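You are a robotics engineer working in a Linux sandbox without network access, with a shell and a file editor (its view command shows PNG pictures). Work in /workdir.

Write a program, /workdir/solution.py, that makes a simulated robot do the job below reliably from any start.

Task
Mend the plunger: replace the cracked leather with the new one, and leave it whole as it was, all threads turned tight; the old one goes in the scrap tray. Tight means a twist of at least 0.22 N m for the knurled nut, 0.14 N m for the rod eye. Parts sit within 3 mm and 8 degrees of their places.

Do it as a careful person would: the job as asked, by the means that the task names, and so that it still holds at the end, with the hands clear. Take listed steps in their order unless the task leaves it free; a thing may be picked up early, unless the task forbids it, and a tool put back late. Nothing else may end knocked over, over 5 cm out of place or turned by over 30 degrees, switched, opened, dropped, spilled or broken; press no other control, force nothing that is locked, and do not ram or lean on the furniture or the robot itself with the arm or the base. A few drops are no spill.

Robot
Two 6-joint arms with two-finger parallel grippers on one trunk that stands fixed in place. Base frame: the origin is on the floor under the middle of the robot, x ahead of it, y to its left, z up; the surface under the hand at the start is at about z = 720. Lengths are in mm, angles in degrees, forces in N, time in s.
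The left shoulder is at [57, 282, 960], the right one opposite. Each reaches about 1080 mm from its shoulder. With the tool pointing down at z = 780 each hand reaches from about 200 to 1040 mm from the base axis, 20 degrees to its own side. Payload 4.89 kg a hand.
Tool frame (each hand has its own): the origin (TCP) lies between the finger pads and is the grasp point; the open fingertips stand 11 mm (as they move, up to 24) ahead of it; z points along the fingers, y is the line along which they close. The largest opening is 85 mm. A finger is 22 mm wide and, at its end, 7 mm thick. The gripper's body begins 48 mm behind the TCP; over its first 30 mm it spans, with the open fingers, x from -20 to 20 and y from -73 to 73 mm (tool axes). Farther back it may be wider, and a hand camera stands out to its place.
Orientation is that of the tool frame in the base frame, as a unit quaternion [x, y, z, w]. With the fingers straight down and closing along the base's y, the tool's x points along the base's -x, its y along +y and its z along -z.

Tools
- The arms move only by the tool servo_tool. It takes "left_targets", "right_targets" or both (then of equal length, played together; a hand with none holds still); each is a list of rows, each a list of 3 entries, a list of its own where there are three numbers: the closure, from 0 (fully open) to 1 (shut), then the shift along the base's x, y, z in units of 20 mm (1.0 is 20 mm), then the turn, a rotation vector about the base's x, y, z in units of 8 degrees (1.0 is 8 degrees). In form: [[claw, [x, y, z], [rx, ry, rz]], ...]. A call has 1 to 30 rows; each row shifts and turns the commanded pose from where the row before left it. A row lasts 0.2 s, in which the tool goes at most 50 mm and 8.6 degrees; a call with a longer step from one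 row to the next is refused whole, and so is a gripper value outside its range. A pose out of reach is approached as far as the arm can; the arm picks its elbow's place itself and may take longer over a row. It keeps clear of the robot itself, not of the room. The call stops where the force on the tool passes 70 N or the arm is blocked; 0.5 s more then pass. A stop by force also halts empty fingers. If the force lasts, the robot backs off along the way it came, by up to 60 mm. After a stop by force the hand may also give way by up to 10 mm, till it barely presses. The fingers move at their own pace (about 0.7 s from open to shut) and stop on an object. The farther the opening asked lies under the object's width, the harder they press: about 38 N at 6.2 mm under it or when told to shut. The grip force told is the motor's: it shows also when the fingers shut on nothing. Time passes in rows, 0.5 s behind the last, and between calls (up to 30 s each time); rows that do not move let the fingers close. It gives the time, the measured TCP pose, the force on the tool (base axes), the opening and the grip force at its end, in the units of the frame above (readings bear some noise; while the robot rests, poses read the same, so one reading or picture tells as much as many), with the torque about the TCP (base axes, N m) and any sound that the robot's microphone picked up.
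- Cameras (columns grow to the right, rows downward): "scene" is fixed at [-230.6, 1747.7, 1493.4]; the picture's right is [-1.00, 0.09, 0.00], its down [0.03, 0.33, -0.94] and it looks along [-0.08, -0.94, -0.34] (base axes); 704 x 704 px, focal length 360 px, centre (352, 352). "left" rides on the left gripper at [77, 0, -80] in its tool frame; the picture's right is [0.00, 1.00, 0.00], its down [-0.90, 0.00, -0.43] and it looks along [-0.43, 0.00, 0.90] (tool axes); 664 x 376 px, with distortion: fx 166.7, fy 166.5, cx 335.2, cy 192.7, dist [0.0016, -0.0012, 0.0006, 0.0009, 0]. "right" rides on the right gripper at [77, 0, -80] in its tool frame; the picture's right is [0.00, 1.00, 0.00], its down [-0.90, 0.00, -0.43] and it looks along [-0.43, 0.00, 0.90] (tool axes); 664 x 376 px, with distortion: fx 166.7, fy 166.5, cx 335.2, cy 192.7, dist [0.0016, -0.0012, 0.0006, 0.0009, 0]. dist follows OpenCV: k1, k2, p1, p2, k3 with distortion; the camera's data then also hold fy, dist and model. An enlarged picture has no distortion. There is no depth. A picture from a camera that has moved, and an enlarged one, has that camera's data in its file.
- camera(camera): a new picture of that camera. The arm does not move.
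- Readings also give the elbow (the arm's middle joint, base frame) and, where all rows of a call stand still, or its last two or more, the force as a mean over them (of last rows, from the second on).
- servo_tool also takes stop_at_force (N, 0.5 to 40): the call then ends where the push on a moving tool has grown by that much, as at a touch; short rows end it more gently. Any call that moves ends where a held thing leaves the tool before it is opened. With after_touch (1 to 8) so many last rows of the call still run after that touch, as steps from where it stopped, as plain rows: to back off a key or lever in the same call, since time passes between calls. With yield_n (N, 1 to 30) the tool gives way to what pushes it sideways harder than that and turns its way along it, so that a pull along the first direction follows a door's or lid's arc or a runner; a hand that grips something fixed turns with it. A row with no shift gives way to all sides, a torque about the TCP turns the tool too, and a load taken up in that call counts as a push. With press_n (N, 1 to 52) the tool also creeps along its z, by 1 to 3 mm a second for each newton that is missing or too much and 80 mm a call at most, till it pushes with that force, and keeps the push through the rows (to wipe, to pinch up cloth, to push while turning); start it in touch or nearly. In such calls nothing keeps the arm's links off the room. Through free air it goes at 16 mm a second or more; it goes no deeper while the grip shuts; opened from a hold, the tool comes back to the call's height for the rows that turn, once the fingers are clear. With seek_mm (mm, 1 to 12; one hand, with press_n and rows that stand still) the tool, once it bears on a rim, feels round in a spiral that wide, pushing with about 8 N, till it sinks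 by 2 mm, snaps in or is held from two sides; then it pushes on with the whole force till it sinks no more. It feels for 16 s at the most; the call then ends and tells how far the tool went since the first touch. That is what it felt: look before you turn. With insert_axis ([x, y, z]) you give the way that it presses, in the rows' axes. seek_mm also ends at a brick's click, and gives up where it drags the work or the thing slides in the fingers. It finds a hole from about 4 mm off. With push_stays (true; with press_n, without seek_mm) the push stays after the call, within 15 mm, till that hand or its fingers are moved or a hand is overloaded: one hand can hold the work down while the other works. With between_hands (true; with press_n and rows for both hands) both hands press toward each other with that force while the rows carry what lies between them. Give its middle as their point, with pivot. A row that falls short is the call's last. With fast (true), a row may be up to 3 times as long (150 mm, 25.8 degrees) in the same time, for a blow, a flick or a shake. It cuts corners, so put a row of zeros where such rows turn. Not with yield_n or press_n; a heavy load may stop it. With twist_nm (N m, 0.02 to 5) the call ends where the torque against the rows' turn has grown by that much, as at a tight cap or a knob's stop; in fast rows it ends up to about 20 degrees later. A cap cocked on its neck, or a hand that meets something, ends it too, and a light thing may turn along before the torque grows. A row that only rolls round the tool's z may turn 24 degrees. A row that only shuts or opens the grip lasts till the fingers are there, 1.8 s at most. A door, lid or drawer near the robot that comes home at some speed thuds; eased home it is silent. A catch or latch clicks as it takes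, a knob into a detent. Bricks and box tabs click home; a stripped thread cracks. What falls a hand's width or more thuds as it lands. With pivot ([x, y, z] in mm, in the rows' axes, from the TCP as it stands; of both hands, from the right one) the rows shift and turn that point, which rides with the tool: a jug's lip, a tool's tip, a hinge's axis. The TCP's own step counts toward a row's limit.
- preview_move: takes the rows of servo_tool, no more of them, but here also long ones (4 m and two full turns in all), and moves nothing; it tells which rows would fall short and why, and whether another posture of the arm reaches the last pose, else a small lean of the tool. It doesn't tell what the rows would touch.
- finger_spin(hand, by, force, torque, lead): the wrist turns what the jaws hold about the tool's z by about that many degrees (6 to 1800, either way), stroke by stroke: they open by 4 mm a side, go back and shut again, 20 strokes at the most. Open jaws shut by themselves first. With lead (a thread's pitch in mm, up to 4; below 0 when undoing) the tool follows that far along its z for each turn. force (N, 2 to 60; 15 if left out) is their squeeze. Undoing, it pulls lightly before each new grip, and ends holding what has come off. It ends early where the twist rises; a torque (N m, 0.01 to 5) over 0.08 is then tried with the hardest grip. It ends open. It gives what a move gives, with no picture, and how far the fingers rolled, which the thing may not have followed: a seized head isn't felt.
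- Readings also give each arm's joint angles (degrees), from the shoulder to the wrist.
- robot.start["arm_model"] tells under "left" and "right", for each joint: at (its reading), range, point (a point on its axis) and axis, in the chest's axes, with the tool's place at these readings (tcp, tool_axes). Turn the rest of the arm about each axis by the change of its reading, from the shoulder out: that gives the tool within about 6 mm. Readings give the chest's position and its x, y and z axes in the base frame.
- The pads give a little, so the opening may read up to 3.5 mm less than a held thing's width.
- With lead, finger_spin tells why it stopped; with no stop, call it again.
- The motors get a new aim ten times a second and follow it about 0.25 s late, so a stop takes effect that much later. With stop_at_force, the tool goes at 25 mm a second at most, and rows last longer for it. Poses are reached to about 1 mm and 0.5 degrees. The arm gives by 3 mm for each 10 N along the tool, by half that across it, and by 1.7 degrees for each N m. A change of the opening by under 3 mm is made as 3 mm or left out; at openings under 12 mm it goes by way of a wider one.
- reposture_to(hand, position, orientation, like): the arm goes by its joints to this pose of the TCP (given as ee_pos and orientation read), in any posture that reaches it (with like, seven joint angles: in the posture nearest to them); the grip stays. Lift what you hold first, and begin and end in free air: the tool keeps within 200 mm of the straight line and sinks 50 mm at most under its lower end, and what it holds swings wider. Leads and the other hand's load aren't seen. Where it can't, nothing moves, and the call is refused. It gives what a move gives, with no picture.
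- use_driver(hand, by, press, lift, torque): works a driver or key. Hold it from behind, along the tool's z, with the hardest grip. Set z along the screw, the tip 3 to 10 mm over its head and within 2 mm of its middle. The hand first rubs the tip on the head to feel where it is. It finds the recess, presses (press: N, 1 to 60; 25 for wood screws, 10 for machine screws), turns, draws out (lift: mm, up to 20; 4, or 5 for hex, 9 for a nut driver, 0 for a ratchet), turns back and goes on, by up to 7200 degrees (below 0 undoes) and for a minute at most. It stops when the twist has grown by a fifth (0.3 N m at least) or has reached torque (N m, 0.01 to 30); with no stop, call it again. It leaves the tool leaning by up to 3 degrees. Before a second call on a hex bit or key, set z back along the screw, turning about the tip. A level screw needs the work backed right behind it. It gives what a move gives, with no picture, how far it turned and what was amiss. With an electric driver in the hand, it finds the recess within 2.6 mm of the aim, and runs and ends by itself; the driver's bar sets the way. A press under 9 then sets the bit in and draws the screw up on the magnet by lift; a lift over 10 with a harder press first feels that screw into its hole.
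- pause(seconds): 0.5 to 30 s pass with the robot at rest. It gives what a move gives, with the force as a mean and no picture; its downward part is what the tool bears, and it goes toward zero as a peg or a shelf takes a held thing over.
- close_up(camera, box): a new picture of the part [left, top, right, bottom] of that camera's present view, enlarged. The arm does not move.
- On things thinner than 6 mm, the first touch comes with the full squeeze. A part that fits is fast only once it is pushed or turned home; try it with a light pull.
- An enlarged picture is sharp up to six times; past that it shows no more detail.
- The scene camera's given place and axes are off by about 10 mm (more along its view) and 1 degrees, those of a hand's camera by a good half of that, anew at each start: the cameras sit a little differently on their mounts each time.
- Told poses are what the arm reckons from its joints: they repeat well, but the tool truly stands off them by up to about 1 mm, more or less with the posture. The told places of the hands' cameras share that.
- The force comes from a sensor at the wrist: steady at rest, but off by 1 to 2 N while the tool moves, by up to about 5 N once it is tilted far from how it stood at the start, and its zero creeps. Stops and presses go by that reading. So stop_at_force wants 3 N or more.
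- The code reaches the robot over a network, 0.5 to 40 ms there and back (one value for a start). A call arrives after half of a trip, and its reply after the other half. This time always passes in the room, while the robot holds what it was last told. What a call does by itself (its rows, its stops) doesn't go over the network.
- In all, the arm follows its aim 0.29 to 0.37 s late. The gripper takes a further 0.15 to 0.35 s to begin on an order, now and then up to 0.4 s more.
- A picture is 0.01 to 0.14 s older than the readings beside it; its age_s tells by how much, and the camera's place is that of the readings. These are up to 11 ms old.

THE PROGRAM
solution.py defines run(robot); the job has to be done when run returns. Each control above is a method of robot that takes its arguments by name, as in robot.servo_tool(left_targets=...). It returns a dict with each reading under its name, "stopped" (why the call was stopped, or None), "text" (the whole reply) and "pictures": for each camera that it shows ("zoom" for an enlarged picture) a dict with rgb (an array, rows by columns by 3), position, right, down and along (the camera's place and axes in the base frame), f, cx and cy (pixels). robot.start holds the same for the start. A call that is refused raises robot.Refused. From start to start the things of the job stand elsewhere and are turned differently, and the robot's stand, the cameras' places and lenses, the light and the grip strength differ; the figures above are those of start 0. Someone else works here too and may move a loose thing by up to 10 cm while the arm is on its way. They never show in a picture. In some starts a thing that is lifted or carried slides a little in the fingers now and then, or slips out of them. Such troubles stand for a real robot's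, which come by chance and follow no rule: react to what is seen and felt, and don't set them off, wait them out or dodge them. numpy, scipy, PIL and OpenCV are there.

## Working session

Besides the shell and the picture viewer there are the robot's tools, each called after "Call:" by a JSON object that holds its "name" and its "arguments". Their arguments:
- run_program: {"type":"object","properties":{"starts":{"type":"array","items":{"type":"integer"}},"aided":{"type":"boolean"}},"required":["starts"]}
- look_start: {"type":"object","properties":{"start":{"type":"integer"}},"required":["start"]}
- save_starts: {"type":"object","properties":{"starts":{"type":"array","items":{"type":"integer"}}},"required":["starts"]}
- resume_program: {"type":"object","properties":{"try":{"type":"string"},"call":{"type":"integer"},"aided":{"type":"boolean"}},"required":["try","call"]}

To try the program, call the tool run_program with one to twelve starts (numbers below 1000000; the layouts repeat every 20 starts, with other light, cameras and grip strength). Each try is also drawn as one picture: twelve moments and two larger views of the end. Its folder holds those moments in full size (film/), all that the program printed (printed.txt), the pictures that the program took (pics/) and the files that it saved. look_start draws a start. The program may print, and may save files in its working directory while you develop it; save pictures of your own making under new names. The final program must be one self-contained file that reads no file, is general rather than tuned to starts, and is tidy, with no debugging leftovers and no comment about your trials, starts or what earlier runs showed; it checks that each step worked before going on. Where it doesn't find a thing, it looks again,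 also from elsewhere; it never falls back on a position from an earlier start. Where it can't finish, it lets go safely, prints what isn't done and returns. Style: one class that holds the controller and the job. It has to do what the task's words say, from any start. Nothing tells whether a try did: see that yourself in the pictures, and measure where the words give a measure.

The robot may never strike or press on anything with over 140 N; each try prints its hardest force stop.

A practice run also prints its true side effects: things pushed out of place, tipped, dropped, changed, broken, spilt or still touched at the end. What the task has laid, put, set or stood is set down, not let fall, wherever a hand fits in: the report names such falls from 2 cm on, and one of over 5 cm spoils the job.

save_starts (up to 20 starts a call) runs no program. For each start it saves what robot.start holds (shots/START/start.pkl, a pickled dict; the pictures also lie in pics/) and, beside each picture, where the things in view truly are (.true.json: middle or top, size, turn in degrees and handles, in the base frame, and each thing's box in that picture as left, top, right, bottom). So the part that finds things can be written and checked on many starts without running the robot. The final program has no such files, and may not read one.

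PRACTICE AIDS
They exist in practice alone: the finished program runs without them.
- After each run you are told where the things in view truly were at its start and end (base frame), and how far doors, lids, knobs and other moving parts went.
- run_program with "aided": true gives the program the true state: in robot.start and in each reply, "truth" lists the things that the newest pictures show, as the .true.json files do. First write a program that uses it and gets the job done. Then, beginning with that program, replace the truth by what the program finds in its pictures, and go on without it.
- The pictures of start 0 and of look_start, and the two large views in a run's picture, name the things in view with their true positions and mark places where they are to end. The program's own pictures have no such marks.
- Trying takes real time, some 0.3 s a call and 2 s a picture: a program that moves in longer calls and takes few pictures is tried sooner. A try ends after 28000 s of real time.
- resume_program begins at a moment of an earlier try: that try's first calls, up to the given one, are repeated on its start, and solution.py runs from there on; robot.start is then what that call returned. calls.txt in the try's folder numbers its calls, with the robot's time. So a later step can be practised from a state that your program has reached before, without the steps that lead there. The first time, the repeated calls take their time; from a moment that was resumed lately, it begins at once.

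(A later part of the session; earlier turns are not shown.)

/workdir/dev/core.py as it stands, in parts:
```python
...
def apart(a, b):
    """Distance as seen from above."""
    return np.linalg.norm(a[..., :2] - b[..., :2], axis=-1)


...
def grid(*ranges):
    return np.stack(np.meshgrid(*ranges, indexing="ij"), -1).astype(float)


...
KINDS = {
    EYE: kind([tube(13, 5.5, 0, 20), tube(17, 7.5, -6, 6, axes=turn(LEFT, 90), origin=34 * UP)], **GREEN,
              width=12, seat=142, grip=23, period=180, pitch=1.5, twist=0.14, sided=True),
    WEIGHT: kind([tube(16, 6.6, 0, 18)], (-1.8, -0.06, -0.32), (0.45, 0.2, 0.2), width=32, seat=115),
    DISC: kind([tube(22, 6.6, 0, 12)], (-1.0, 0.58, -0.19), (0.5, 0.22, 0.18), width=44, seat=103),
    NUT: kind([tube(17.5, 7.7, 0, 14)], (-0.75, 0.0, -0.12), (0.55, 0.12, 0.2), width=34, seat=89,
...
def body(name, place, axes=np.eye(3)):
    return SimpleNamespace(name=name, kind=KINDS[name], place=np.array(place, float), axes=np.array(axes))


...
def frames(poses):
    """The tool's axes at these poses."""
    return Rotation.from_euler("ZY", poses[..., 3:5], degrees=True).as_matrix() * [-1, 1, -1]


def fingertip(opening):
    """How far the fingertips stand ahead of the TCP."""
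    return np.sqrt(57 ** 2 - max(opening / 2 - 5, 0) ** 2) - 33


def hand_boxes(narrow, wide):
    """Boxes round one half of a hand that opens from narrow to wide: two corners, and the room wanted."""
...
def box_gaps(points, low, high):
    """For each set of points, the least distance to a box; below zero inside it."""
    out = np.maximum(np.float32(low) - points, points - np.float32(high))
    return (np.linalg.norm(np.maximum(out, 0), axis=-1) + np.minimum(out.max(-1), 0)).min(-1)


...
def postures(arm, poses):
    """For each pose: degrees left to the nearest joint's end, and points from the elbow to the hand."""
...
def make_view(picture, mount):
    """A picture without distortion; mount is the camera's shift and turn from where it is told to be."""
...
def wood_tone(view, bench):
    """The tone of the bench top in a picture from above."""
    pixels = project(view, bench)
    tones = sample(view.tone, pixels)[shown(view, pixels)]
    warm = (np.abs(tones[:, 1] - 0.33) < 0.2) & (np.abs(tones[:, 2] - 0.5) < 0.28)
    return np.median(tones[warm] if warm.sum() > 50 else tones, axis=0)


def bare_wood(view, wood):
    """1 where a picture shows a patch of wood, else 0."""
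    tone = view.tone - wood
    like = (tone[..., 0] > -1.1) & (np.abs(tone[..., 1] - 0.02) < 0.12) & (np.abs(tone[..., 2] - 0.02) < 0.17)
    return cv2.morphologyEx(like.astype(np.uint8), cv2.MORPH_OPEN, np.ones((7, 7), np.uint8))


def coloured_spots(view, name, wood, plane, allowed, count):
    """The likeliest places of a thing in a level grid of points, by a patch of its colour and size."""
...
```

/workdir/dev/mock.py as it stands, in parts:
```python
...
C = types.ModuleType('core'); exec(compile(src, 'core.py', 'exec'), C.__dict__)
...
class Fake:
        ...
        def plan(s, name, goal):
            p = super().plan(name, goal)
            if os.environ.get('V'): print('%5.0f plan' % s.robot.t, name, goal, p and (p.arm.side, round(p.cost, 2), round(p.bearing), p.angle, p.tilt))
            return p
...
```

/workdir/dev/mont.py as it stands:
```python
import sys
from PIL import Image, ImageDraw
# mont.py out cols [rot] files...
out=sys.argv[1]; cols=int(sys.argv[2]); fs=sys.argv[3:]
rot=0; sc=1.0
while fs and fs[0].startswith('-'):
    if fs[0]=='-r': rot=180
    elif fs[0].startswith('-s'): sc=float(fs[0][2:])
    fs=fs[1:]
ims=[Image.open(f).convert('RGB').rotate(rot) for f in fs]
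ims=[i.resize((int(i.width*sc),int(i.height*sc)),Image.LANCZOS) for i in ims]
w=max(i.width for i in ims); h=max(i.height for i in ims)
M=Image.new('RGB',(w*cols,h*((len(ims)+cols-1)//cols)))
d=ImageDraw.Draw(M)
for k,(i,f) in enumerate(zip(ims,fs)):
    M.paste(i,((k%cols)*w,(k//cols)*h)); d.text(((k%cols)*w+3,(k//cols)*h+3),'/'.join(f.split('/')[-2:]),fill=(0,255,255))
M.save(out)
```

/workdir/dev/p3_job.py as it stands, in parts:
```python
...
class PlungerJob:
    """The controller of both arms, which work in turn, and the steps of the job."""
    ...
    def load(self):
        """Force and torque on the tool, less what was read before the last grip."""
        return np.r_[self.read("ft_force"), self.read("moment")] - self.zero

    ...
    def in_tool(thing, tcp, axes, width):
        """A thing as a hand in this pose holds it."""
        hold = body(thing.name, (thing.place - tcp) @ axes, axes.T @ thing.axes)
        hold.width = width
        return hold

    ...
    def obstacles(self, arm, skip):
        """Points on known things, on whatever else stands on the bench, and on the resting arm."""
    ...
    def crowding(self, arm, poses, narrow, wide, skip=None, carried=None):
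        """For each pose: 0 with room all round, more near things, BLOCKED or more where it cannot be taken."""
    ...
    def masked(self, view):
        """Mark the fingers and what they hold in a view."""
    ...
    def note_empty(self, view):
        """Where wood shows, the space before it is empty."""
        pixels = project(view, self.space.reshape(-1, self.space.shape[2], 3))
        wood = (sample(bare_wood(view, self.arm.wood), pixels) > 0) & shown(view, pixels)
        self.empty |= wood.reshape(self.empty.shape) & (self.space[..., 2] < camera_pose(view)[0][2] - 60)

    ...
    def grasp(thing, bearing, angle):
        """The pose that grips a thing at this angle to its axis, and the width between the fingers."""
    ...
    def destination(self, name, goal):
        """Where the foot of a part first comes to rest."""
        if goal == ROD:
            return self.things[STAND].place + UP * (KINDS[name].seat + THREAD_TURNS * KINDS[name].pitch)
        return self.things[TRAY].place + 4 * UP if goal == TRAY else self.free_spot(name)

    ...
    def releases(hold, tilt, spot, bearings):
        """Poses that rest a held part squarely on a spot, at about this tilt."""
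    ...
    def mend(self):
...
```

```bash
cd /workdir && cat dev/mock.py; cat dev/build.py
```

```text
"""Crude offline stand-in for the robot: only for finding logic errors."""
import pickle, json, sys, re, types, numpy as np, cv2
from scipy.spatial.transform import Rotation as Rot
src = open('/workdir/dev/core.py').read()
src = src.replace("return SimpleNamespace(edges=edges, contains=contains,", "return SimpleNamespace(mesh=('l', outline, axes, origin), edges=edges, contains=contains,")
src = src.replace("return SimpleNamespace(edges=lambda eye:", "return SimpleNamespace(mesh=('b', outline, half, 0), edges=lambda eye:")
src = src.replace("    wrist = tcp +", "    postures.joints = arm.at + change\n    wrist = tcp +")
C = types.ModuleType('core'); exec(compile(src, 'core.py', 'exec'), C.__dict__)
UP = C.UP; WOOD = np.array([4.86, .31, .45])
def rgb_of(t):
    m, a, b = t; g = m + (b - a) / 3
    return np.exp([g + a, g, g - b]) - 12
def quads(piece):
    k, o, a, org = piece.mesh; Q = []
    for p, q in zip(o, np.roll(o, -1, 0)):
        n = int(np.linalg.norm(q - p) / 6) + 1
        for u, v in zip(np.linspace(p, q, n + 1), np.linspace(p, q, n + 1)[1:]):
            if k == 'l':
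                t = np.linspace(0, 2 * np.pi, 33); ring = lambda w: np.c_[w[0] * np.cos(t), w[0] * np.sin(t), np.full(33, w[1])] @ a.T + org
                A, B = ring(u), ring(v); Q += list(np.stack([A[:-1], A[1:], B[1:], B[:-1]], 1))
            elif q is not o[0] and not np.allclose(q, o[0]):
                c = np.array([[1, 1], [-1, 1], [-1, -1], [1, -1], [1, 1]]); ring = lambda w: np.c_[c * (a - w[0]), np.full(5, w[1])]
                A, B = ring(u), ring(v); Q += list(np.stack([A[:-1], A[1:], B[1:], B[:-1]], 1))
    if k == 'b': Q.append(np.c_[np.array([[1, 1], [-1, 1], [-1, -1], [1, -1]]) * (a - o[-1, 0]), np.full(4, o[-1, 1])])
    return np.array(Q)
MESH = {n: [quads(p) for p in k.pieces] for n, k in C.KINDS.items()}
class Refused(Exception): pass
class Fake:
    Refused = Refused
    def __init__(s, start, seed=0, slip=0., move=0.):
        s.rng = np.random.default_rng(seed); s.slip, s.mv = slip, move
        d = pickle.load(open(f'/workdir/shots/{start}/start.pkl', 'rb')); T = {}
        for c in ('left', 'right', 'scene'):
            for t in json.load(open(f'/workdir/shots/{start}/pics/000_{c}.true.json'))['things']: T[t['name']] = t
        S = np.r_[T['cracked leather']['centre'][:2], 720.]; yaw = T['cracked leather']['yaw']; s.S = S
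        s.th = {C.STAND: C.body(C.STAND, S, C.turn(UP, yaw + 90))}
        for n in (C.OLD, *C.ABOVE_LEATHER): s.th[n] = C.body(n, S + UP * C.KINDS[n].seat, C.turn(UP, yaw + 90))
        s.th[C.NEW] = C.body(C.NEW, np.r_[T['new leather']['centre'][:2], 730.]); s.board = s.th[C.NEW].place.copy()
        s.th[C.TRAY] = C.body(C.TRAY, np.r_[T['scrap tin']['top'][:2], 720.], C.turn(UP, T['scrap tin']['yaw']))
        sg = -np.sign(yaw); s.leaf = S + sg * np.array([250, -310, 0]); s.sg = sg
        s.thread = {C.EYE: 0., C.NUT: 0.}
        s.arms = {h: C.make_arm(h, d) for h in ('left', 'right')}
        s.p = {h: np.array(d[h + '_ee_pos']) for h in s.arms}; s.R = {h: Rot.from_quat(d[h + '_orientation']).as_matrix() for h in s.arms}
        s.az = {h: 0. for h in s.arms}; s.op = {h: 85. for h in s.arms}; s.held = {h: None for h in s.arms}
        s.F = {h: np.zeros(6) for h in s.arms}; s.t = 0; s.calls = 0; s.pics = 0; s.wind = 0; s.events = []
        s.mount = {h: np.r_[s.rng.normal(0, 3.5, 3), s.rng.normal(0, .008, 3)] for h in s.arms}
        s.start = dict(d, **s.reply()); s.start['pictures'] = {h: s.camera(h)['pictures'][h] for h in s.arms}
    def pose(s, h): R = s.R[h]; return np.r_[s.p[h], s.az[h], np.degrees(np.arctan2(R[2, 0], -R[2, 2]))]
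    def reply(s, stopped=None):
        r = dict(stopped=stopped, text='', t=round(s.t, 1))
        for h in s.arms:
            spare, _ = C.postures(s.arms[h], s.pose(h)[None]); q = C.postures.joints[0]
            if spare[0] < -0.5: s.note('OUT OF REACH', h, s.pose(h).round(), q.round())
            r.update({h + '_ee_pos': s.p[h].round(1).tolist(), h + '_orientation': Rot.from_matrix(s.R[h]).as_quat().round(4).tolist(), h + '_opening': s.op[h],
                      h + '_ft_force': s.F[h][:3].tolist(), h + '_moment': s.F[h][3:].tolist(), h + '_joint angles': np.insert(q, 2, 0).tolist(), h + '_finger_force': 0})
        return r
    def note(s, *a): s.events.append(a); print('   [mock %.0f]' % s.t, *a)
    def floor(s, t):
        if C.apart(t.place, s.S) < 4 and C.slant(t.axes) < 8 and t.place[2] > 760:
            if t.name in s.thread: return t.place[2]
            return 720 + t.kind.seat + 6 * t.kind.pitch
        m = C.middle(t)
        if C.apart(m, s.S) < 22: return 874
        on = lambda n: np.all(np.abs((m - s.th[n].place) @ s.th[n].axes)[:2] < C.KINDS[n].skin.max(0)[:2])
        return 720 + max(24 * on(C.STAND), 4 * on(C.TRAY), 10 * (C.apart(m, s.board) < 55))
    def drop(s, t, slip):
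        fall = C.lowest(t) - s.floor(t)
        if fall > 3 and not slip: s.note('FALL', t.name, round(fall, 1))
        if C.apart(t.place, s.S) < 4 and C.lowest(t) > 760 and C.slant(t.axes) < 8: t.place[2] -= fall; return
        axes, spot = t.axes, C.middle(t)
        if fall > 60:
            axes = C.turn(UP, s.rng.uniform(0, 360)) @ C.turn(C.LEFT, s.rng.choice([0, 90, 180 if t.name in (C.NEW, C.OLD) else 90]))
            for k in range(100):
                spot = C.middle(t) + s.rng.normal(0, 20 + k, 3); e = np.abs(spot - s.S)[:2] - [55, 65]
                if (e.max() > t.kind.size or (e.max() < -8 and C.apart(spot, s.S) > 20 + t.kind.size)) and all(o is t or o.name == C.STAND or o.place[2] > 760 or C.apart(spot, C.middle(o)) > o.kind.size + t.kind.size for o in s.th.values()): break
        n = C.laid(t.name, axes, np.r_[spot[:2], 720]); t.place, t.axes = n.place, n.axes; t.place[2] += s.floor(t) - 720
        if slip: s.note('SLIP', t.name, 'to', C.middle(t).round(), 'slant', round(C.slant(t.axes)))
    def servo_tool(s, left_targets=None, right_targets=None, stop_at_force=None, twist_nm=None, pivot=None, **kw):
        h = 'left' if left_targets else 'right'; rows = left_targets or right_targets; s.calls += 1; s.t += .5
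        assert 1 <= len(rows) <= 30; json.dumps([rows, pivot]); m0 = s.F[h][5]
        for claw, d, w in rows:
            d, w = np.array(d) * 20, np.array(w) * 8; s.t += max(.2, np.linalg.norm(d) / 25 if stop_at_force else 0)
            pure = np.linalg.norm(np.cross(w, s.R[h][:, 2])) < .4 and np.linalg.norm(d) < 1
            if np.linalg.norm(d) > 50 or np.linalg.norm(w) > (24 if pure else 8.6): raise Refused('row too long %s %s' % (d, w))
            want = 85 * (1 - claw); H = s.held[h]
            if abs(want - s.op[h]) > 3 and not (H and want < s.op[h]) and not np.any(d) and not np.any(w): s.t += .9
            if H and want > s.op[h]:
                s.held[h] = None; s.F[h][:] = 0; s.wind = 0; t = H[0]; H = None
                if t.name not in s.thread: s.drop(t, False)
            if not H:
                if want < s.op[h] - 1:
                    for t in s.th.values():
                        L = (C.surface(t) - s.p[h]) @ s.R[h]; tip = C.fingertip(min(t.kind.width, 60))
                        L = L[(np.abs(L[:, 0]) < 11) & (L[:, 2] < tip - 1) & (L[:, 2] > tip - 38) & (np.abs(L[:, 1]) < s.op[h] / 2)]
                        if t.kind.seat and len(L) > 8 and np.ptp(L[:, 1]) > want:
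                            if t.name == C.EYE and C.slant(t.axes) < 10:
                                a = C.off_multiple(C.heading(s.R[h][:, 1]) - C.heading(t.axes[:, 0]), 180); t.axes = C.turn(UP, a) @ t.axes
                                if t.name in s.thread: s.thread[t.name] += a
                                want = 12.
                            else: want = round(float(np.ptp(L[:, 1])), 1)
                            if t.name not in s.thread: t.place = t.place - s.R[h][:, 1] * ((C.middle(t) - s.p[h]) @ s.R[h][:, 1])
                            H = s.held[h] = [t, (t.place - s.p[h]) @ s.R[h], s.R[h].T @ t.axes]; break
                s.op[h] = want
            Q = C.turn(w, 1); old = s.p[h].copy()
            if pivot is not None: pv = np.array(pivot); d = d + pv - Q @ pv; pivot = Q @ pv
            s.p[h] = s.p[h] + d; s.R[h] = Q @ s.R[h]; s.az[h] += C.off_multiple(C.heading(s.R[h][:, 1]) - 90 - s.az[h], 360)
            if H:
                t = H[0]; goal = s.p[h] + s.R[h] @ H[1]; k = t.kind
                if t.name not in s.thread and k.pitch and C.apart(goal, s.S) < 3.5 and goal[2] < 720 + k.seat + 6 * k.pitch + .01 and goal[2] > 790 and w[2] < -1: s.thread[t.name] = 2160.
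                if t.name in s.thread:
                    a = s.thread[t.name] + w[2] - s.wind; s.wind = max(-a, 0); s.thread[t.name] = a = max(a, 0)
                    t.place = s.S + UP * (k.seat + a / 360 * k.pitch); t.axes = s.R[h] @ H[2]
                    s.F[h][2] = 2.3 * (t.place[2] - goal[2]); s.F[h][5] = (max(1 - a / 20, 0) * k.twist / .6 + .2 * s.wind + .02) if w[2] <= 0 else 0
                    if a > 2160: del s.thread[t.name]
                    if twist_nm and w[2] < 0 and s.F[h][5] - m0 > twist_nm: return s.reply('torque grew')
                    continue
                t.place, t.axes = goal, s.R[h] @ H[2]; pen = s.floor(t) - C.lowest(t); s.F[h][2] = 2.3 * max(pen, 0) - .8
                if pen > 0:
                    if stop_at_force and d[2] < 0: s.p[h][2] += pen; t.place[2] += pen; s.F[h][2] = 0; return s.reply('force')
                    if pen > 4: s.note('RAM', t.name, pen, t.place.round())
                    t.place[2] += pen
                elif pen < -15 and s.rng.random() < s.slip * np.linalg.norm(d) / 300:
                    s.held[h] = None; s.op[h] = 0; s.drop(t, True); return s.reply('the held thing left the tool')
            elif s.mv and s.rng.random() < s.mv * np.linalg.norm(d) / 1000:
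                loose = [t for t in s.th.values() if t.name != C.STAND and t.place[2] < 740 and t.name != C.OLD and (t.name != C.TRAY or s.th[C.OLD].place[2] > 760)]
                if loose:
                    t = min(loose, key=lambda t: C.apart(t.place, s.p[h]))
                    for _ in range(30):
                        q = t.place + np.r_[s.rng.uniform(-70, 70, 2), 0]
                        if np.linalg.norm(q - s.p[h]) > 100 and q[0] > 400 and all(o is t or o.place[2] > 760 or C.apart(q, o.place) > min(o.kind.size, 90) + t.kind.size + 10 for o in s.th.values()) and not np.all(np.abs(q - s.leaf)[:2] < np.array([100, 210]) + t.kind.size):
                            t.place = q
                            if t.name != C.TRAY: t.place[2] += s.floor(t) - C.lowest(t)
                            s.note('MOVED', t.name, q.round()); break
            for t in s.th.values():
                if H and t is H[0] or np.linalg.norm(C.middle(t) - s.p[h]) > 260: continue
                L = (C.surface(t) - s.p[h]) @ s.R[h]; L[:, 1] = np.abs(L[:, 1])
                g = [C.box_gaps(L, lo, hi) for lo, hi, _ in C.hand_boxes(s.op[h], s.op[h])]
                if min(g) < -.3:
                    if stop_at_force and d[2] < 0: s.p[h] = old; s.note('touch', t.name, int(np.argmin(g))); return s.reply('force')
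                    s.note('HIT', t.name, np.round(g, 1), s.pose(h).round())
        return s.reply()
    def render(s, h, f, cx, cy):
        a = s.arms[h]; E0, A0 = s.p[h] + s.R[h] @ a.camera_place, s.R[h] @ a.camera_axes
        E, A = E0 + A0 @ s.mount[h][:3], A0 @ Rot.from_rotvec(s.mount[h][3:]).as_matrix(); s.pics += 1
        im = np.zeros((376 * 2, 664 * 2, 3), np.uint8); im[:] = (130, 60, 45)
        def draw(Q, col, sort=True):
            N = C.unit(np.cross(Q[:, 2] - Q[:, 0], Q[:, 3] - Q[:, 1])); P = (Q - E) @ A; sh = .8 + .3 * (N @ [.3, .3, .9])
            ok = (P[..., 2].min(1) > 5) & ((((Q[:, 0] - E) * N).sum(1) < 0) | (not sort))
            U = ((P[..., :2] / np.maximum(P[..., 2:], 1) * f + [cx, cy] + .5) * 2 - .5) * 16; ok &= np.abs(U).max((1, 2)) < 3e6
            col = np.broadcast_to(col, (len(Q), 3))
            for i in (np.argsort(-np.linalg.norm(P.mean(1), axis=1)) if sort else range(len(Q))):
                if ok[i]: cv2.fillConvexPoly(im, U[i].astype(np.int32), np.clip(col[i] * (sh[i] if sort else 1), 0, 255).tolist(), 8, 4)
        def flat(x0, x1, y0, y1, z, n=1):
            X, Y = np.linspace(x0, x1, n + 1), np.linspace(y0, y1, n + 1)
            return np.array([[[X[i], Y[j], z], [X[i + 1], Y[j], z], [X[i + 1], Y[j + 1], z], [X[i], Y[j + 1], z]] for i in range(n) for j in range(n)])
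        draw(flat(330, 1060, s.S[1] - 580, s.S[1] + 580, 720, 20), rgb_of(WOOD), False)
        draw(flat(s.board[0] - 50, s.board[0] + 50, s.board[1] - 50, s.board[1] + 50, 730), rgb_of(WOOD + [.12, 0, 0]), False)
        L = flat(s.leaf[0] - 96, s.leaf[0] + 96, s.leaf[1] - 210, s.leaf[1] + 210, 721, 8); draw(L, (225, 215, 200), False)
        L[..., 2] = 853 + s.sg * (L[..., 0] - s.leaf[0]) * 265 / 193; draw(L, (235, 225, 205), False)
        Qs, cs = [], []
        for t in s.th.values():
            for i, Q in enumerate(MESH[t.name]):
                col = rgb_of(WOOD + (C.KINDS[C.FOLLOWER].colour if t.name == C.STAND and i == 2 else t.kind.colour)); Q = Q @ t.axes.T + t.place
                if t.kind.pieces[i].mesh[0] == 'b': draw(Q[-1:], col * 1.07, False); draw(Q[:-1], col)
                else: Qs.append(Q); cs.append(np.tile(col, (len(Q), 1)))
        draw(np.concatenate(Qs), np.concatenate(cs))
        for lo, hi, _ in C.hand_boxes(s.op[h], s.op[h])[:3]:
            for sd in (-1, 1):
                P = (C.box_corners(lo, hi) * [1, sd, 1] @ s.R[h].T + s.p[h] - E) @ A
                cv2.fillConvexPoly(im, cv2.convexHull(((P[:, :2] / P[:, 2:] * f + [cx, cy]) * 2).astype(np.int32)), (25, 25, 28))
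        im = np.clip(cv2.resize(im, (664, 376), interpolation=cv2.INTER_AREA) + s.rng.normal(0, 1, (376, 664, 3)), 0, 255).astype(np.uint8)
        return dict(rgb=im, position=E0, right=A0[:, 0], down=A0[:, 1], along=A0[:, 2], f=f, cx=cx, cy=cy)
    def camera(s, camera):
        K = s.arms[camera].lens; return dict(pictures={camera: s.render(camera, K[0, 0], K[0, 2], K[1, 2])})
    def close_up(s, camera, box):
        K = s.arms[camera].lens; l, t, r, b = box; assert r > l and b > t; k = min(6, 664 / (r - l), 376 / (b - t))
        return dict(pictures=dict(zoom=s.render(camera, K[0, 0] * k, 332 + (K[0, 2] - (l + r) / 2) * k, 188 + (K[1, 2] - (t + b) / 2) * k)))
    def verdict(s):
        ok = all(C.apart(s.th[n].place, s.S) < 3 and abs(s.th[n].place[2] - 720 - C.KINDS[n].seat) < 2 and C.slant(s.th[n].axes) < 8 for n in (C.NEW, *C.ABOVE_LEATHER))
        ok &= all(s.thread.get(n, 99) < 3 for n in (C.EYE, C.NUT)) and C.apart(C.middle(s.th[C.OLD]), s.th[C.TRAY].place) < 40
        return 'ok' if ok else 'FAILED', 't', round(s.t), 'calls', s.calls, 'pics', s.pics, 'ring', round(C.heading(s.th[C.EYE].axes[:, 0]))
if __name__ == '__main__':
    import time, os
    a = sys.argv[1:]; slip = float(os.environ.get('SLIP', 0)); mv = float(os.environ.get('MOVE', 0))
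    class J(C.PlungerJob):
        def plan(s, name, goal):
            p = super().plan(name, goal)
            if os.environ.get('V'): print('%5.0f plan' % s.robot.t, name, goal, p and (p.arm.side, round(p.cost, 2), round(p.bearing), p.angle, p.tilt))
            return p
        def match(s, views, guess, reach):
            r = super().match(views, guess, reach)
            if os.environ.get('V') == '2': print('      match', guess.name, round(r, 2), (guess.place - s.robot.th[guess.name].place).round(1), round(C.slant(guess.axes)))
            return r
    for n in a:
        t0 = time.time(); r = Fake(int(n) % 20, int(n), slip, mv); j = J(r); j.mend(); print('START', n, *r.verdict(), 'real', round(time.time() - t0), flush=True)
import sys
src = ''.join(open(f'/workdir/dev/{f}.py').read() for f in ('p1_geometry', 'p2_vision', 'p3_job'))
open('/workdir/dev/core.py', 'w').write(src)
for extra in sys.argv[1:]:
    src += '\n\n' + open(f'/workdir/dev/{extra}.py').read()
open('/workdir/solution.py', 'w').write(src)
compile(src, 'solution.py', 'exec')
print(len(src.splitlines()), 'lines')
```

```bash
cd /workdir && cat > dev/dbg1.py <<'EOF'
import sys; sys.path.insert(0,'dev'); sys.argv=['x']
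import numpy as np
from mock import C, Fake
r=Fake(0,0); j=C.PlungerJob(r)
for a in j.arms: a.wood=np.array([4.86,.31,.45])
j.empty[:]=True
for n in (C.STAND,C.OLD,C.FOLLOWER,C.NUT,C.TRAY,C.NEW): j.things[n]=C.body(n,r.th[n].place,r.th[n].axes)
t=j.things[C.NUT]
pose,w=j.grasp(t,0,0); print(pose,w,C.fingertip(w))
pts=j.obstacles(j.arm,C.NUT)
ax=C.frames(pose); L=(pts-pose[:3])@ax; L[:,1]=abs(L[:,1])
for lo,hi,_ in C.hand_boxes(w,w+18): print(lo,hi,C.box_gaps(L,lo,hi))
print(j.crowding(j.arm,pose[None],w,w+18,C.NUT))
print(j.plan(C.NUT,C.BENCH))
EOF
python3 dev/dbg1.py
```

```text
[650.         -20.         833.61338293   0.           0.        ] 34.99212988633052 22.613382930156263
(-11, np.float64(17.49606494316526), np.float64(-15.386617069843737)) (11, np.float64(34.49606494316526), np.float64(22.613382930156263)) 2.0000005906787237
(-14, np.float64(17.49606494316526), -48) (14, np.float64(56.49606494316526), np.float64(-9.386617069843737)) 12.496106622142477
(-20, 0, -78) (20, 73, -48) 7.613382930156263
(-40, 0, -150) (40, 42, -78) 37.61338293015626
(40, 0, -115) (95, 25, -70) 47.51062645108595
[0.6438318]
namespace(cost=np.float64(0.6774643878745242), arm=namespace(side='right', at=array([12.61,  3.18, 81.18, 84.31, 89.91, 12.58]), range=array([[-170.,  170.],
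       [ -95.,  112.],
       [   2.,  164.],
       [ -66.,  273.],
       [-170.,  170.],
       [-175.,  175.]]), points=array([[  59.9, -420. ,  959.9],
       [  29.8, -285.3,  959.9],
       [  81.4, -408. , 1384.2],
       [ 462.1, -322.9, 1422.8],
       [ 434.4, -198.9, 1422.8],
       [ 531.8, -177. , 1322.7]]), axes=array([[ 0.000e+00,  0.000e+00,  1.000e+00],
       [-2.183e-01,  9.759e-01,  0.000e+00],
       [-2.183e-01,  9.759e-01,  0.000e+00],
       [ 2.183e-01, -9.759e-01,  0.000e+00],
       [-9.759e-01, -2.183e-01,  9.000e-04],
       [-1.200e-03,  1.400e-03, -1.000e+00]]), tcp=array([ 531.7, -176.8, 1180.7]), tool=array([[-9.999980e-01,  1.999996e-06, -1.999996e-03],
       [-1.999996e-06,  9.999980e-01,  1.999996e-03],
       [ 1.999996e-03,  1.999996e-03, -9.999960e-01]]), claw=0.0, mount=array([0., 0., 0., 0., 0., 0.]), rod=None, lens=array([[166.7,   0. , 335.2],
       [  0. , 166.7, 192.7],
       [  0. ,   0. ,   1. ]]), shape=(376, 664), camera_axes=array([[ 9.02597110e-04, -9.02635843e-01, -4.30404136e-01],
       [ 9.99995418e-01,  2.05843536e-03, -2.21983128e-03],
       [ 2.88965837e-03, -4.30400160e-01,  9.02633565e-01]]), camera_place=array([ 77.66104588,  -0.43895412, -80.44587791]), wood=array([4.86, 0.31, 0.45])), bearing=np.float64(-120.0), angle=0, tilt=np.int64(0))
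```

```bash
cd /workdir && cat > dev/dbg1.py <<'EOF'
import sys; sys.path.insert(0,'dev'); sys.argv=['x']
import numpy as np
from mock import C, Fake
r=Fake(0,0)
class J(C.PlungerJob):
    def plan(j,name,goal):
        p=super().plan(name,goal)
        print(name,goal,p and p.cost)
        if p is None:
            for n,t in j.things.items(): print(n,t.place.round(1),r.th[n].place.round(1))
            t=j.things[name]
            pose,w=j.grasp(t,0,0); print(pose,w,C.fingertip(w))
            pts=j.obstacles(j.arm,name)
            ax=C.frames(pose); L=(pts-pose[:3])@ax; L[:,1]=abs(L[:,1])
            for lo,hi,_ in C.hand_boxes(w,w+18): print(lo,hi,C.box_gaps(L,lo,hi))
            print(j.destination(name,goal))
        return p
J(r).mend()
EOF
python3 dev/dbg1.py
```

```text
rod eye bench -0.03599921178426092
valve weight bench 0.5985944238012598
valve disc bench 0.13659189643789996
knurled nut bench None
plunger stand [650. -20. 720.] [650. -20. 720.]
cracked leather [650. -20. 775.] [650. -20. 775.]
follower ring [650. -20. 779.] [650. -20. 779.]
knurled nut [650. -20. 809.] [650. -20. 809.]
valve disc [509.8  80.1 720. ] [509.6  80.  720. ]
valve weight [ 509.7 -119.9  720. ] [ 509.6 -120.   720. ]
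rod eye [510.1 -20.  720. ] [510.2 -20.  720. ]
scrap tray [737.7 314.6 720. ] [738. 315. 720.]
new leather [ 677.8 -241.7  730. ] [ 678. -242.  730.]
[649.98455213 -19.98169724 833.61339182   0.           0.        ] 34.992050739087546 22.61339182214764
(-11, np.float64(17.496025369543773), np.float64(-15.38660817785236)) (11, np.float64(34.49602536954377), np.float64(22.61339182214764)) 1.999999945926902
(-14, np.float64(17.496025369543773), -48) (14, np.float64(56.49602536954377), np.float64(-9.38660817785236)) 12.496061363399736
(-20, 0, -78) (20, 73, -48) 7.613391822147605
(-40, 0, -150) (40, 42, -78) 37.613391822147605
(40, 0, -115) (95, 25, -70) 47.51070573384531
[409.98455213 -59.98169724 720.        ]
knurled nut bench None
plunger stand [650. -20. 720.] [650. -20. 720.]
cracked leather [650. -20. 775.] [650. -20. 775.]
follower ring [650. -20. 779.] [650. -20. 779.]
knurled nut [650. -20. 809.] [650. -20. 809.]
valve disc [509.8  80.1 720. ] [509.6  80.  720. ]
valve weight [ 509.7 -119.9  720. ] [ 509.6 -120.   720. ]
rod eye [510.1 -20.  720. ] [510.2 -20.  720. ]
scrap tray [737.7 314.6 720. ] [738. 315. 720.]
new leather [ 677.8 -241.7  730. ] [ 678. -242.  730.]
[649.98455213 -19.98169724 833.61339182   0.           0.        ] 34.992050739087546 22.61339182214764
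(-11, np.float64(17.496025369543773), np.float64(-15.38660817785236)) (11, np.float64(34.49602536954377), np.float64(22.61339182214764)) 1.999999945926902
(-14, np.float64(17.496025369543773), -48) (14, np.float64(56.49602536954377), np.float64(-9.38660817785236)) 12.496061363399736
(-20, 0, -78) (20, 73, -48) 7.613391822147605
(-40, 0, -150) (40, 42, -78) 37.613391822147605
(40, 0, -115) (95, 25, -70) 47.51070573384531
[409.98455213 -59.98169724 720.        ]
Giving up: no hand can get at the knurled nut. Not done: knurled nut to the bench; follower ring to the bench; cracked leather to the scrap tray; new leather to the rod; follower ring to the rod; knurled nut to the rod; valve disc to the rod; valve weight to the rod; rod eye to the rod
```

```bash
cd /workdir && cat > dev/dbg1.py <<'EOF'
import sys; sys.path.insert(0,'dev'); sys.argv=['x']
import numpy as np
from mock import C, Fake
r=Fake(0,0)
class J(C.PlungerJob):
    def plan(j,name,goal):
        p=super().plan(name,goal)
        if p is None:
            t=j.things[name]
            pose,w=j.grasp(t,0,0)
            print(j.crowding(j.arm,pose[None],w,w+18,name))
            spot=j.destination(name,goal)
            hold=j.in_tool(t,pose[:3],C.frames(pose),w)
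            P=j.releases(hold,0,spot,np.arange(-240,241,60)); print(P)
            print(j.crowding(j.arm,P+[0,0,3,0,0],w,w+14,name)); print(C.postures(j.arm,P)[0])
            pts=j.obstacles(j.arm,name); print(pts[np.argsort(C.apart(pts,spot))[:5]])
            sys.exit()
        return p
J(r).mend()
EOF
python3 dev/dbg1.py
```

```text
[0.64383139]
[[ 409.98455213  -59.98169724  744.61339182 -240.            0.        ]
 [ 409.98455213  -59.98169724  744.61339182 -180.            0.        ]
 [ 409.98455213  -59.98169724  744.61339182 -120.            0.        ]
 [ 409.98455213  -59.98169724  744.61339182  -60.            0.        ]
 [ 409.98455213  -59.98169724  744.61339182    0.            0.        ]
 [ 409.98455213  -59.98169724  744.61339182   60.            0.        ]
 [ 409.98455213  -59.98169724  744.61339182  120.            0.        ]
 [ 409.98455213  -59.98169724  744.61339182  180.            0.        ]
 [ 409.98455213  -59.98169724  744.61339182  240.            0.        ]]
[        inf         inf 54.87151495 54.87484817 56.5448362  54.94225196
 54.93911224 54.90344957         inf]
[-95.26884586 -35.26960136  24.69913971  28.06928146  28.02006474
  27.98462448  27.99840433  25.27021336 -34.69852771]
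[[320. -60. 900.]
 [320. -60. 920.]
 [320. -60. 800.]
 [320. -60. 780.]
 [320. -60. 880.]]
```

```bash
cd /workdir && python3 dev/mont.py /tmp/m.png 2 shots/0/pics/000_right.png shots/0/pics/000_left.png shots/3/pics/000_right.png shots/3/pics/000_left.png shots/7/pics/000_right.png shots/7/pics/000_left.png
```

```text
(no output)
```

View /tmp/m.png

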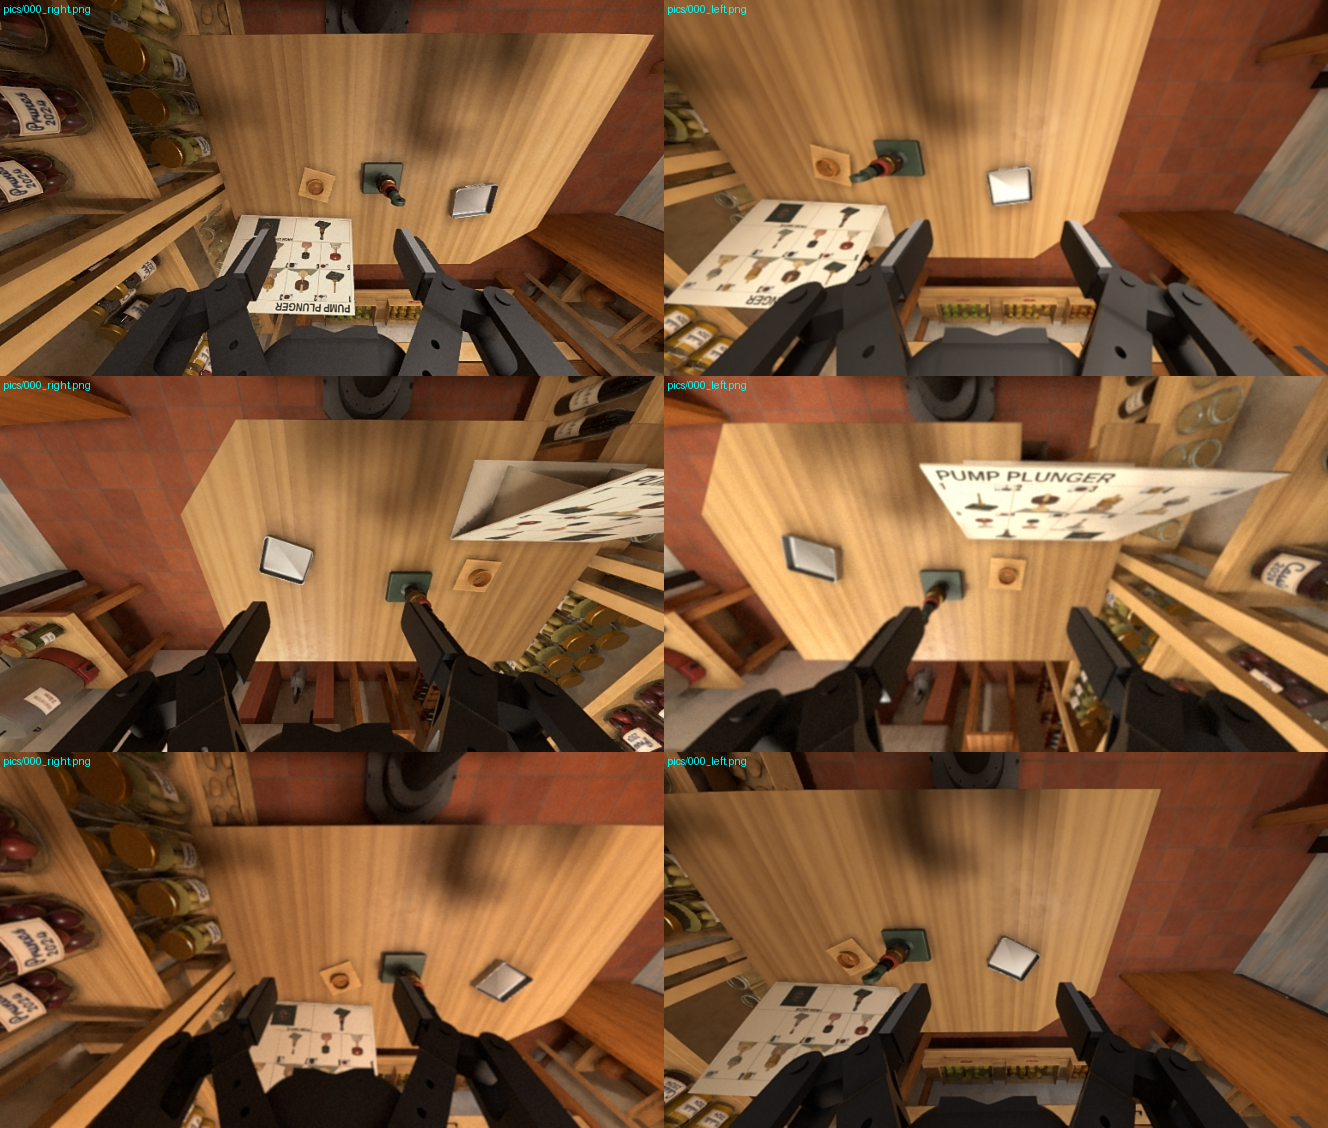

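```bash
cd /workdir && cat > dev/t5.py <<'EOF'
import sys,pickle,json; sys.path.insert(0,'dev')
import numpy as np, cv2, core as C
from types import SimpleNamespace as NS
tiles=[]
for n in range(20):
    d=pickle.load(open(f'shots/{n}/start.pkl','rb')); T={}
    for c in ('left','right','scene'):
        for t in json.load(open(f'shots/{n}/pics/000_{c}.true.json'))['things']: T[t['name']]=t
    j=C.PlungerJob(NS(start=d)); line=f'{n:2d}'
    views={}
    for arm in j.arms:
        j.arm=arm; v=views[arm.side]=j.masked(C.make_view(d['pictures'][arm.side],arm.mount)); arm.wood=C.wood_tone(v,j.space[4:26,20:53,0]); j.note_empty(v)
    for arm in j.arms:
        line+=' | '+arm.side[0]
        for name,tn in ((C.STAND,'cracked leather'),(C.TRAY,'scrap tin'),(C.NEW,'new leather')):
            part=C.KINDS[name]
            plane=C.grid(np.arange(300,1080,4),np.arange(-700,701,4),[720+min(part.height/2,20)])[:,:,0]
            on=C.cKDTree(j.space[j.empty[:,:,0],0]).query(plane,distance_upper_bound=100)[0]<100
            sp=C.coloured_spots(views[arm.side],name,arm.wood,plane,on,3); tr=np.array(T[tn].get('centre',T[tn].get('top')))
            line+=' %-12s'%','.join('%d'%C.apart(s,tr) for s in sp)
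    print(line)
    h=np.logical_and.accumulate(~j.empty,axis=2).sum(2)
    im=cv2.resize(cv2.applyColorMap((h*17).astype(np.uint8),cv2.COLORMAP_JET)[::-1,::-1],None,fx=4.5,fy=4.5,interpolation=0)
    cv2.putText(im,str(n),(5,20),0,.7,(255,255,255),2); tiles.append(np.pad(im,((2,2),(2,2),(0,0))))
cv2.imwrite('/tmp/m.png',np.vstack([np.hstack(tiles[i:i+4]) for i in range(0,20,4)]))
EOF
python3 dev/t5.py
```

```text
 0 | r 30,281,320   7,664,514    8,363,359    | l 27,507,141   525,38,675   27,458,178  
 1 | r 28,357,282   6,665,512    4,977,913    | l 29,506,288   9,670,992    8,970,464   
 2 | r 26,435,325   16,488,624   3,428,993    | l 32,468,256   21,511,639   3,415,248   
 3 | r 31,324,452   10,873,752   14,343,436   | l 18,418,292   33,498,605   4,982,900   
 4 | r 29,349,272   6,667,518    7,863,862    | l 31,470,651   27,652,918   11,862,185  
 5 | r 20,310,289   13,487,632   5,478,845    | l 11,295,315   13,912,653   29,930,503  
 6 | r 24,274,314   7,640,507    5,888,886    | l 27,487,200   913,662,22   8,511,197   
 7 | r 28,322,385   1,621,496    4,842,921    | l 19,256,576   16,508,694   27,313,401  
 8 | r 20,292,345   10,669,544   5,359,411    | l 26,234,535   719,27,1017  19,374,427  
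 9 | r 33,361,455   8,509,672    9,971,886    | l 29,525,274   5,679,949    17,269,437  
10 | r 26,336,277   19,620,466   11,926,389   | l 35,473,266   3,627,466    11,430,153  
11 | r 31,283,324   13,508,622   4,938,303    | l 27,546,294   526,681,22   11,538,291  
12 | r 36,327,272   8,528,654    8,826,323    | l 33,492,274   18,538,666   5,393,216   
13 | r 26,453,347   13,521,700   4,974,909    | l 36,511,699   25,546,667   20,787,363  
14 | r 42,509,337   18,521,817   13,304,417   | l 30,311,330   12,512,625   11,415,344  
15 | r 28,453,315   12,485,658   18,972,908   | l 33,476,659   6,606,851    6,967,448   
16 | r 28,322,729   5,657,501    12,772,819   | l 31,491,264   22,513,651   13,165,363  
17 | r 24,325,426   5,645,501    2,324,366    | l 24,523,301   526,668,24   25,338,214  
18 | r 29,422,333   17,688,500   4,877,379    | l 25,486,227   498,25,643   16,136,436  
19 | r 38,471,321   14,532,677   10,895,991   | l 26,532,299   547,22,695   20,412,262  
```

View /tmp/m.png

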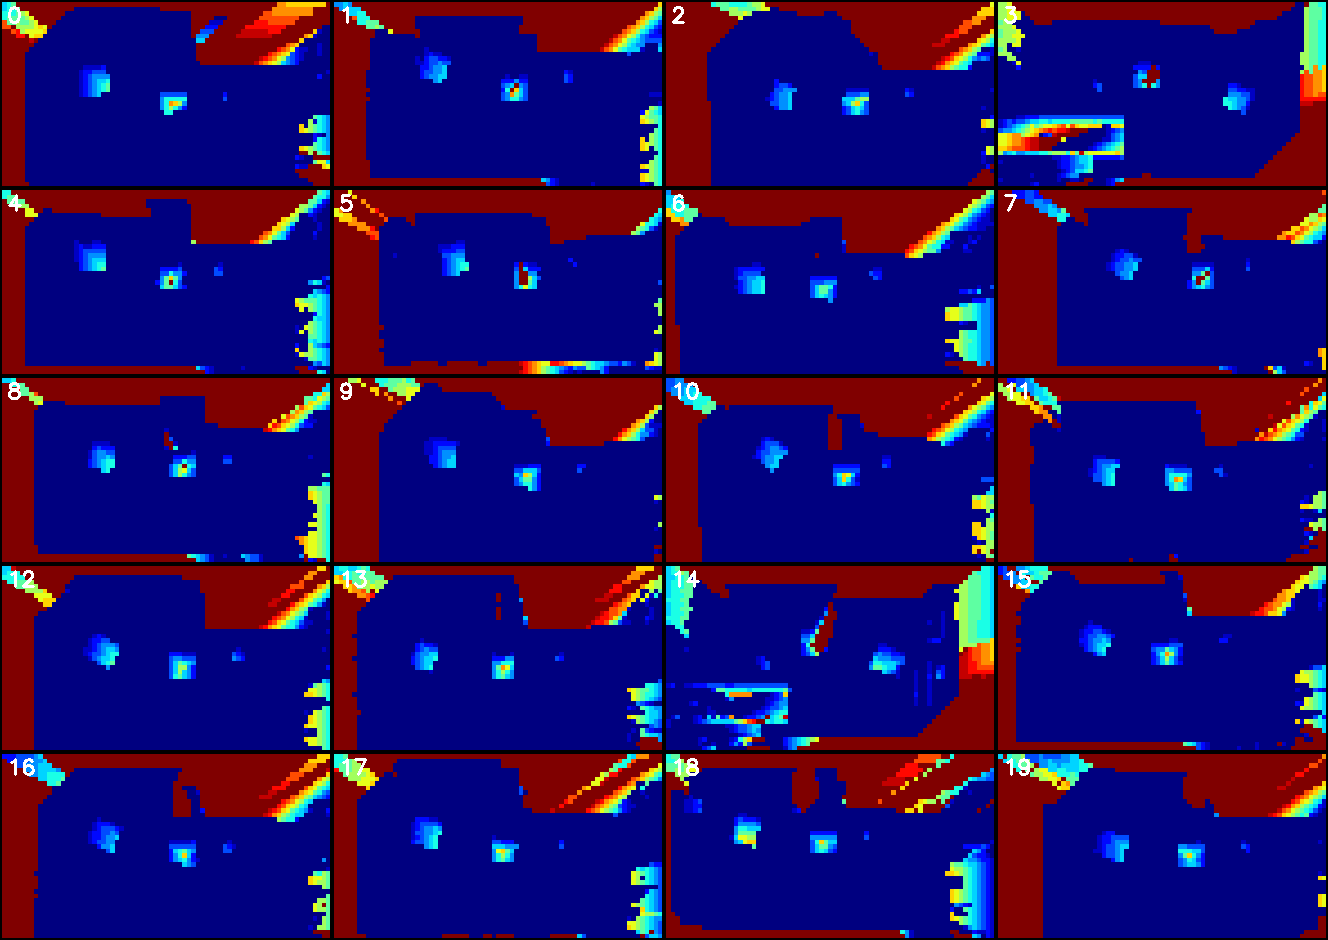

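```bash
cd /workdir && cat > dev/t6.py <<'EOF'
import sys,pickle,json; sys.path.insert(0,'dev')
import numpy as np, cv2, core as C
from types import SimpleNamespace as NS
rows=[]
for n in map(int,sys.argv[1:]):
    d=pickle.load(open(f'shots/{n}/start.pkl','rb'))
    j=C.PlungerJob(NS(start=d))
    for arm in j.arms:
        j.arm=arm; v=j.masked(C.make_view(d['pictures'][arm.side],arm.mount)); w=C.wood_tone(v,j.space[4:26,20:53,0]); print(n,w)
        im=np.clip(np.exp(v.log)-12,0,255).astype(np.uint8); m=C.bare_wood(v,w)>0
        im2=im.copy(); im2[m]=im2[m]*0.5+np.array([0,0,127]); im2[v.hidden>0]//=3
        rows.append(np.hstack([im,im2]))
cv2.imwrite('/tmp/m.png',np.vstack(rows)[...,::-1])
EOF
python3 dev/t6.py 3 14; cat shots/14/pics/000_left.true.json | python3 -c "
import json,sys
for t in json.load(sys.stdin)['things']:
    if 'leaf' in t['name'] or 'stand' in t['name']: print(t)"
```

```text
3 [4.850863   0.29846036 0.45703915]
3 [5.1004133  0.2714812  0.42132407]
14 [5.0681677  0.28400323 0.48436362]
14 [5.200028   0.2845761  0.41133663]
{'name': 'pump leaflet', 'centre': [490.0, 390.0, 853.0], 'size': [420.0, 193.0, 265.0], 'yaw': 90.0, 'tilt': 0, 'foot_top_z': [720.0, 985.0], 'box': [309, 92, 649, 167]}
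```

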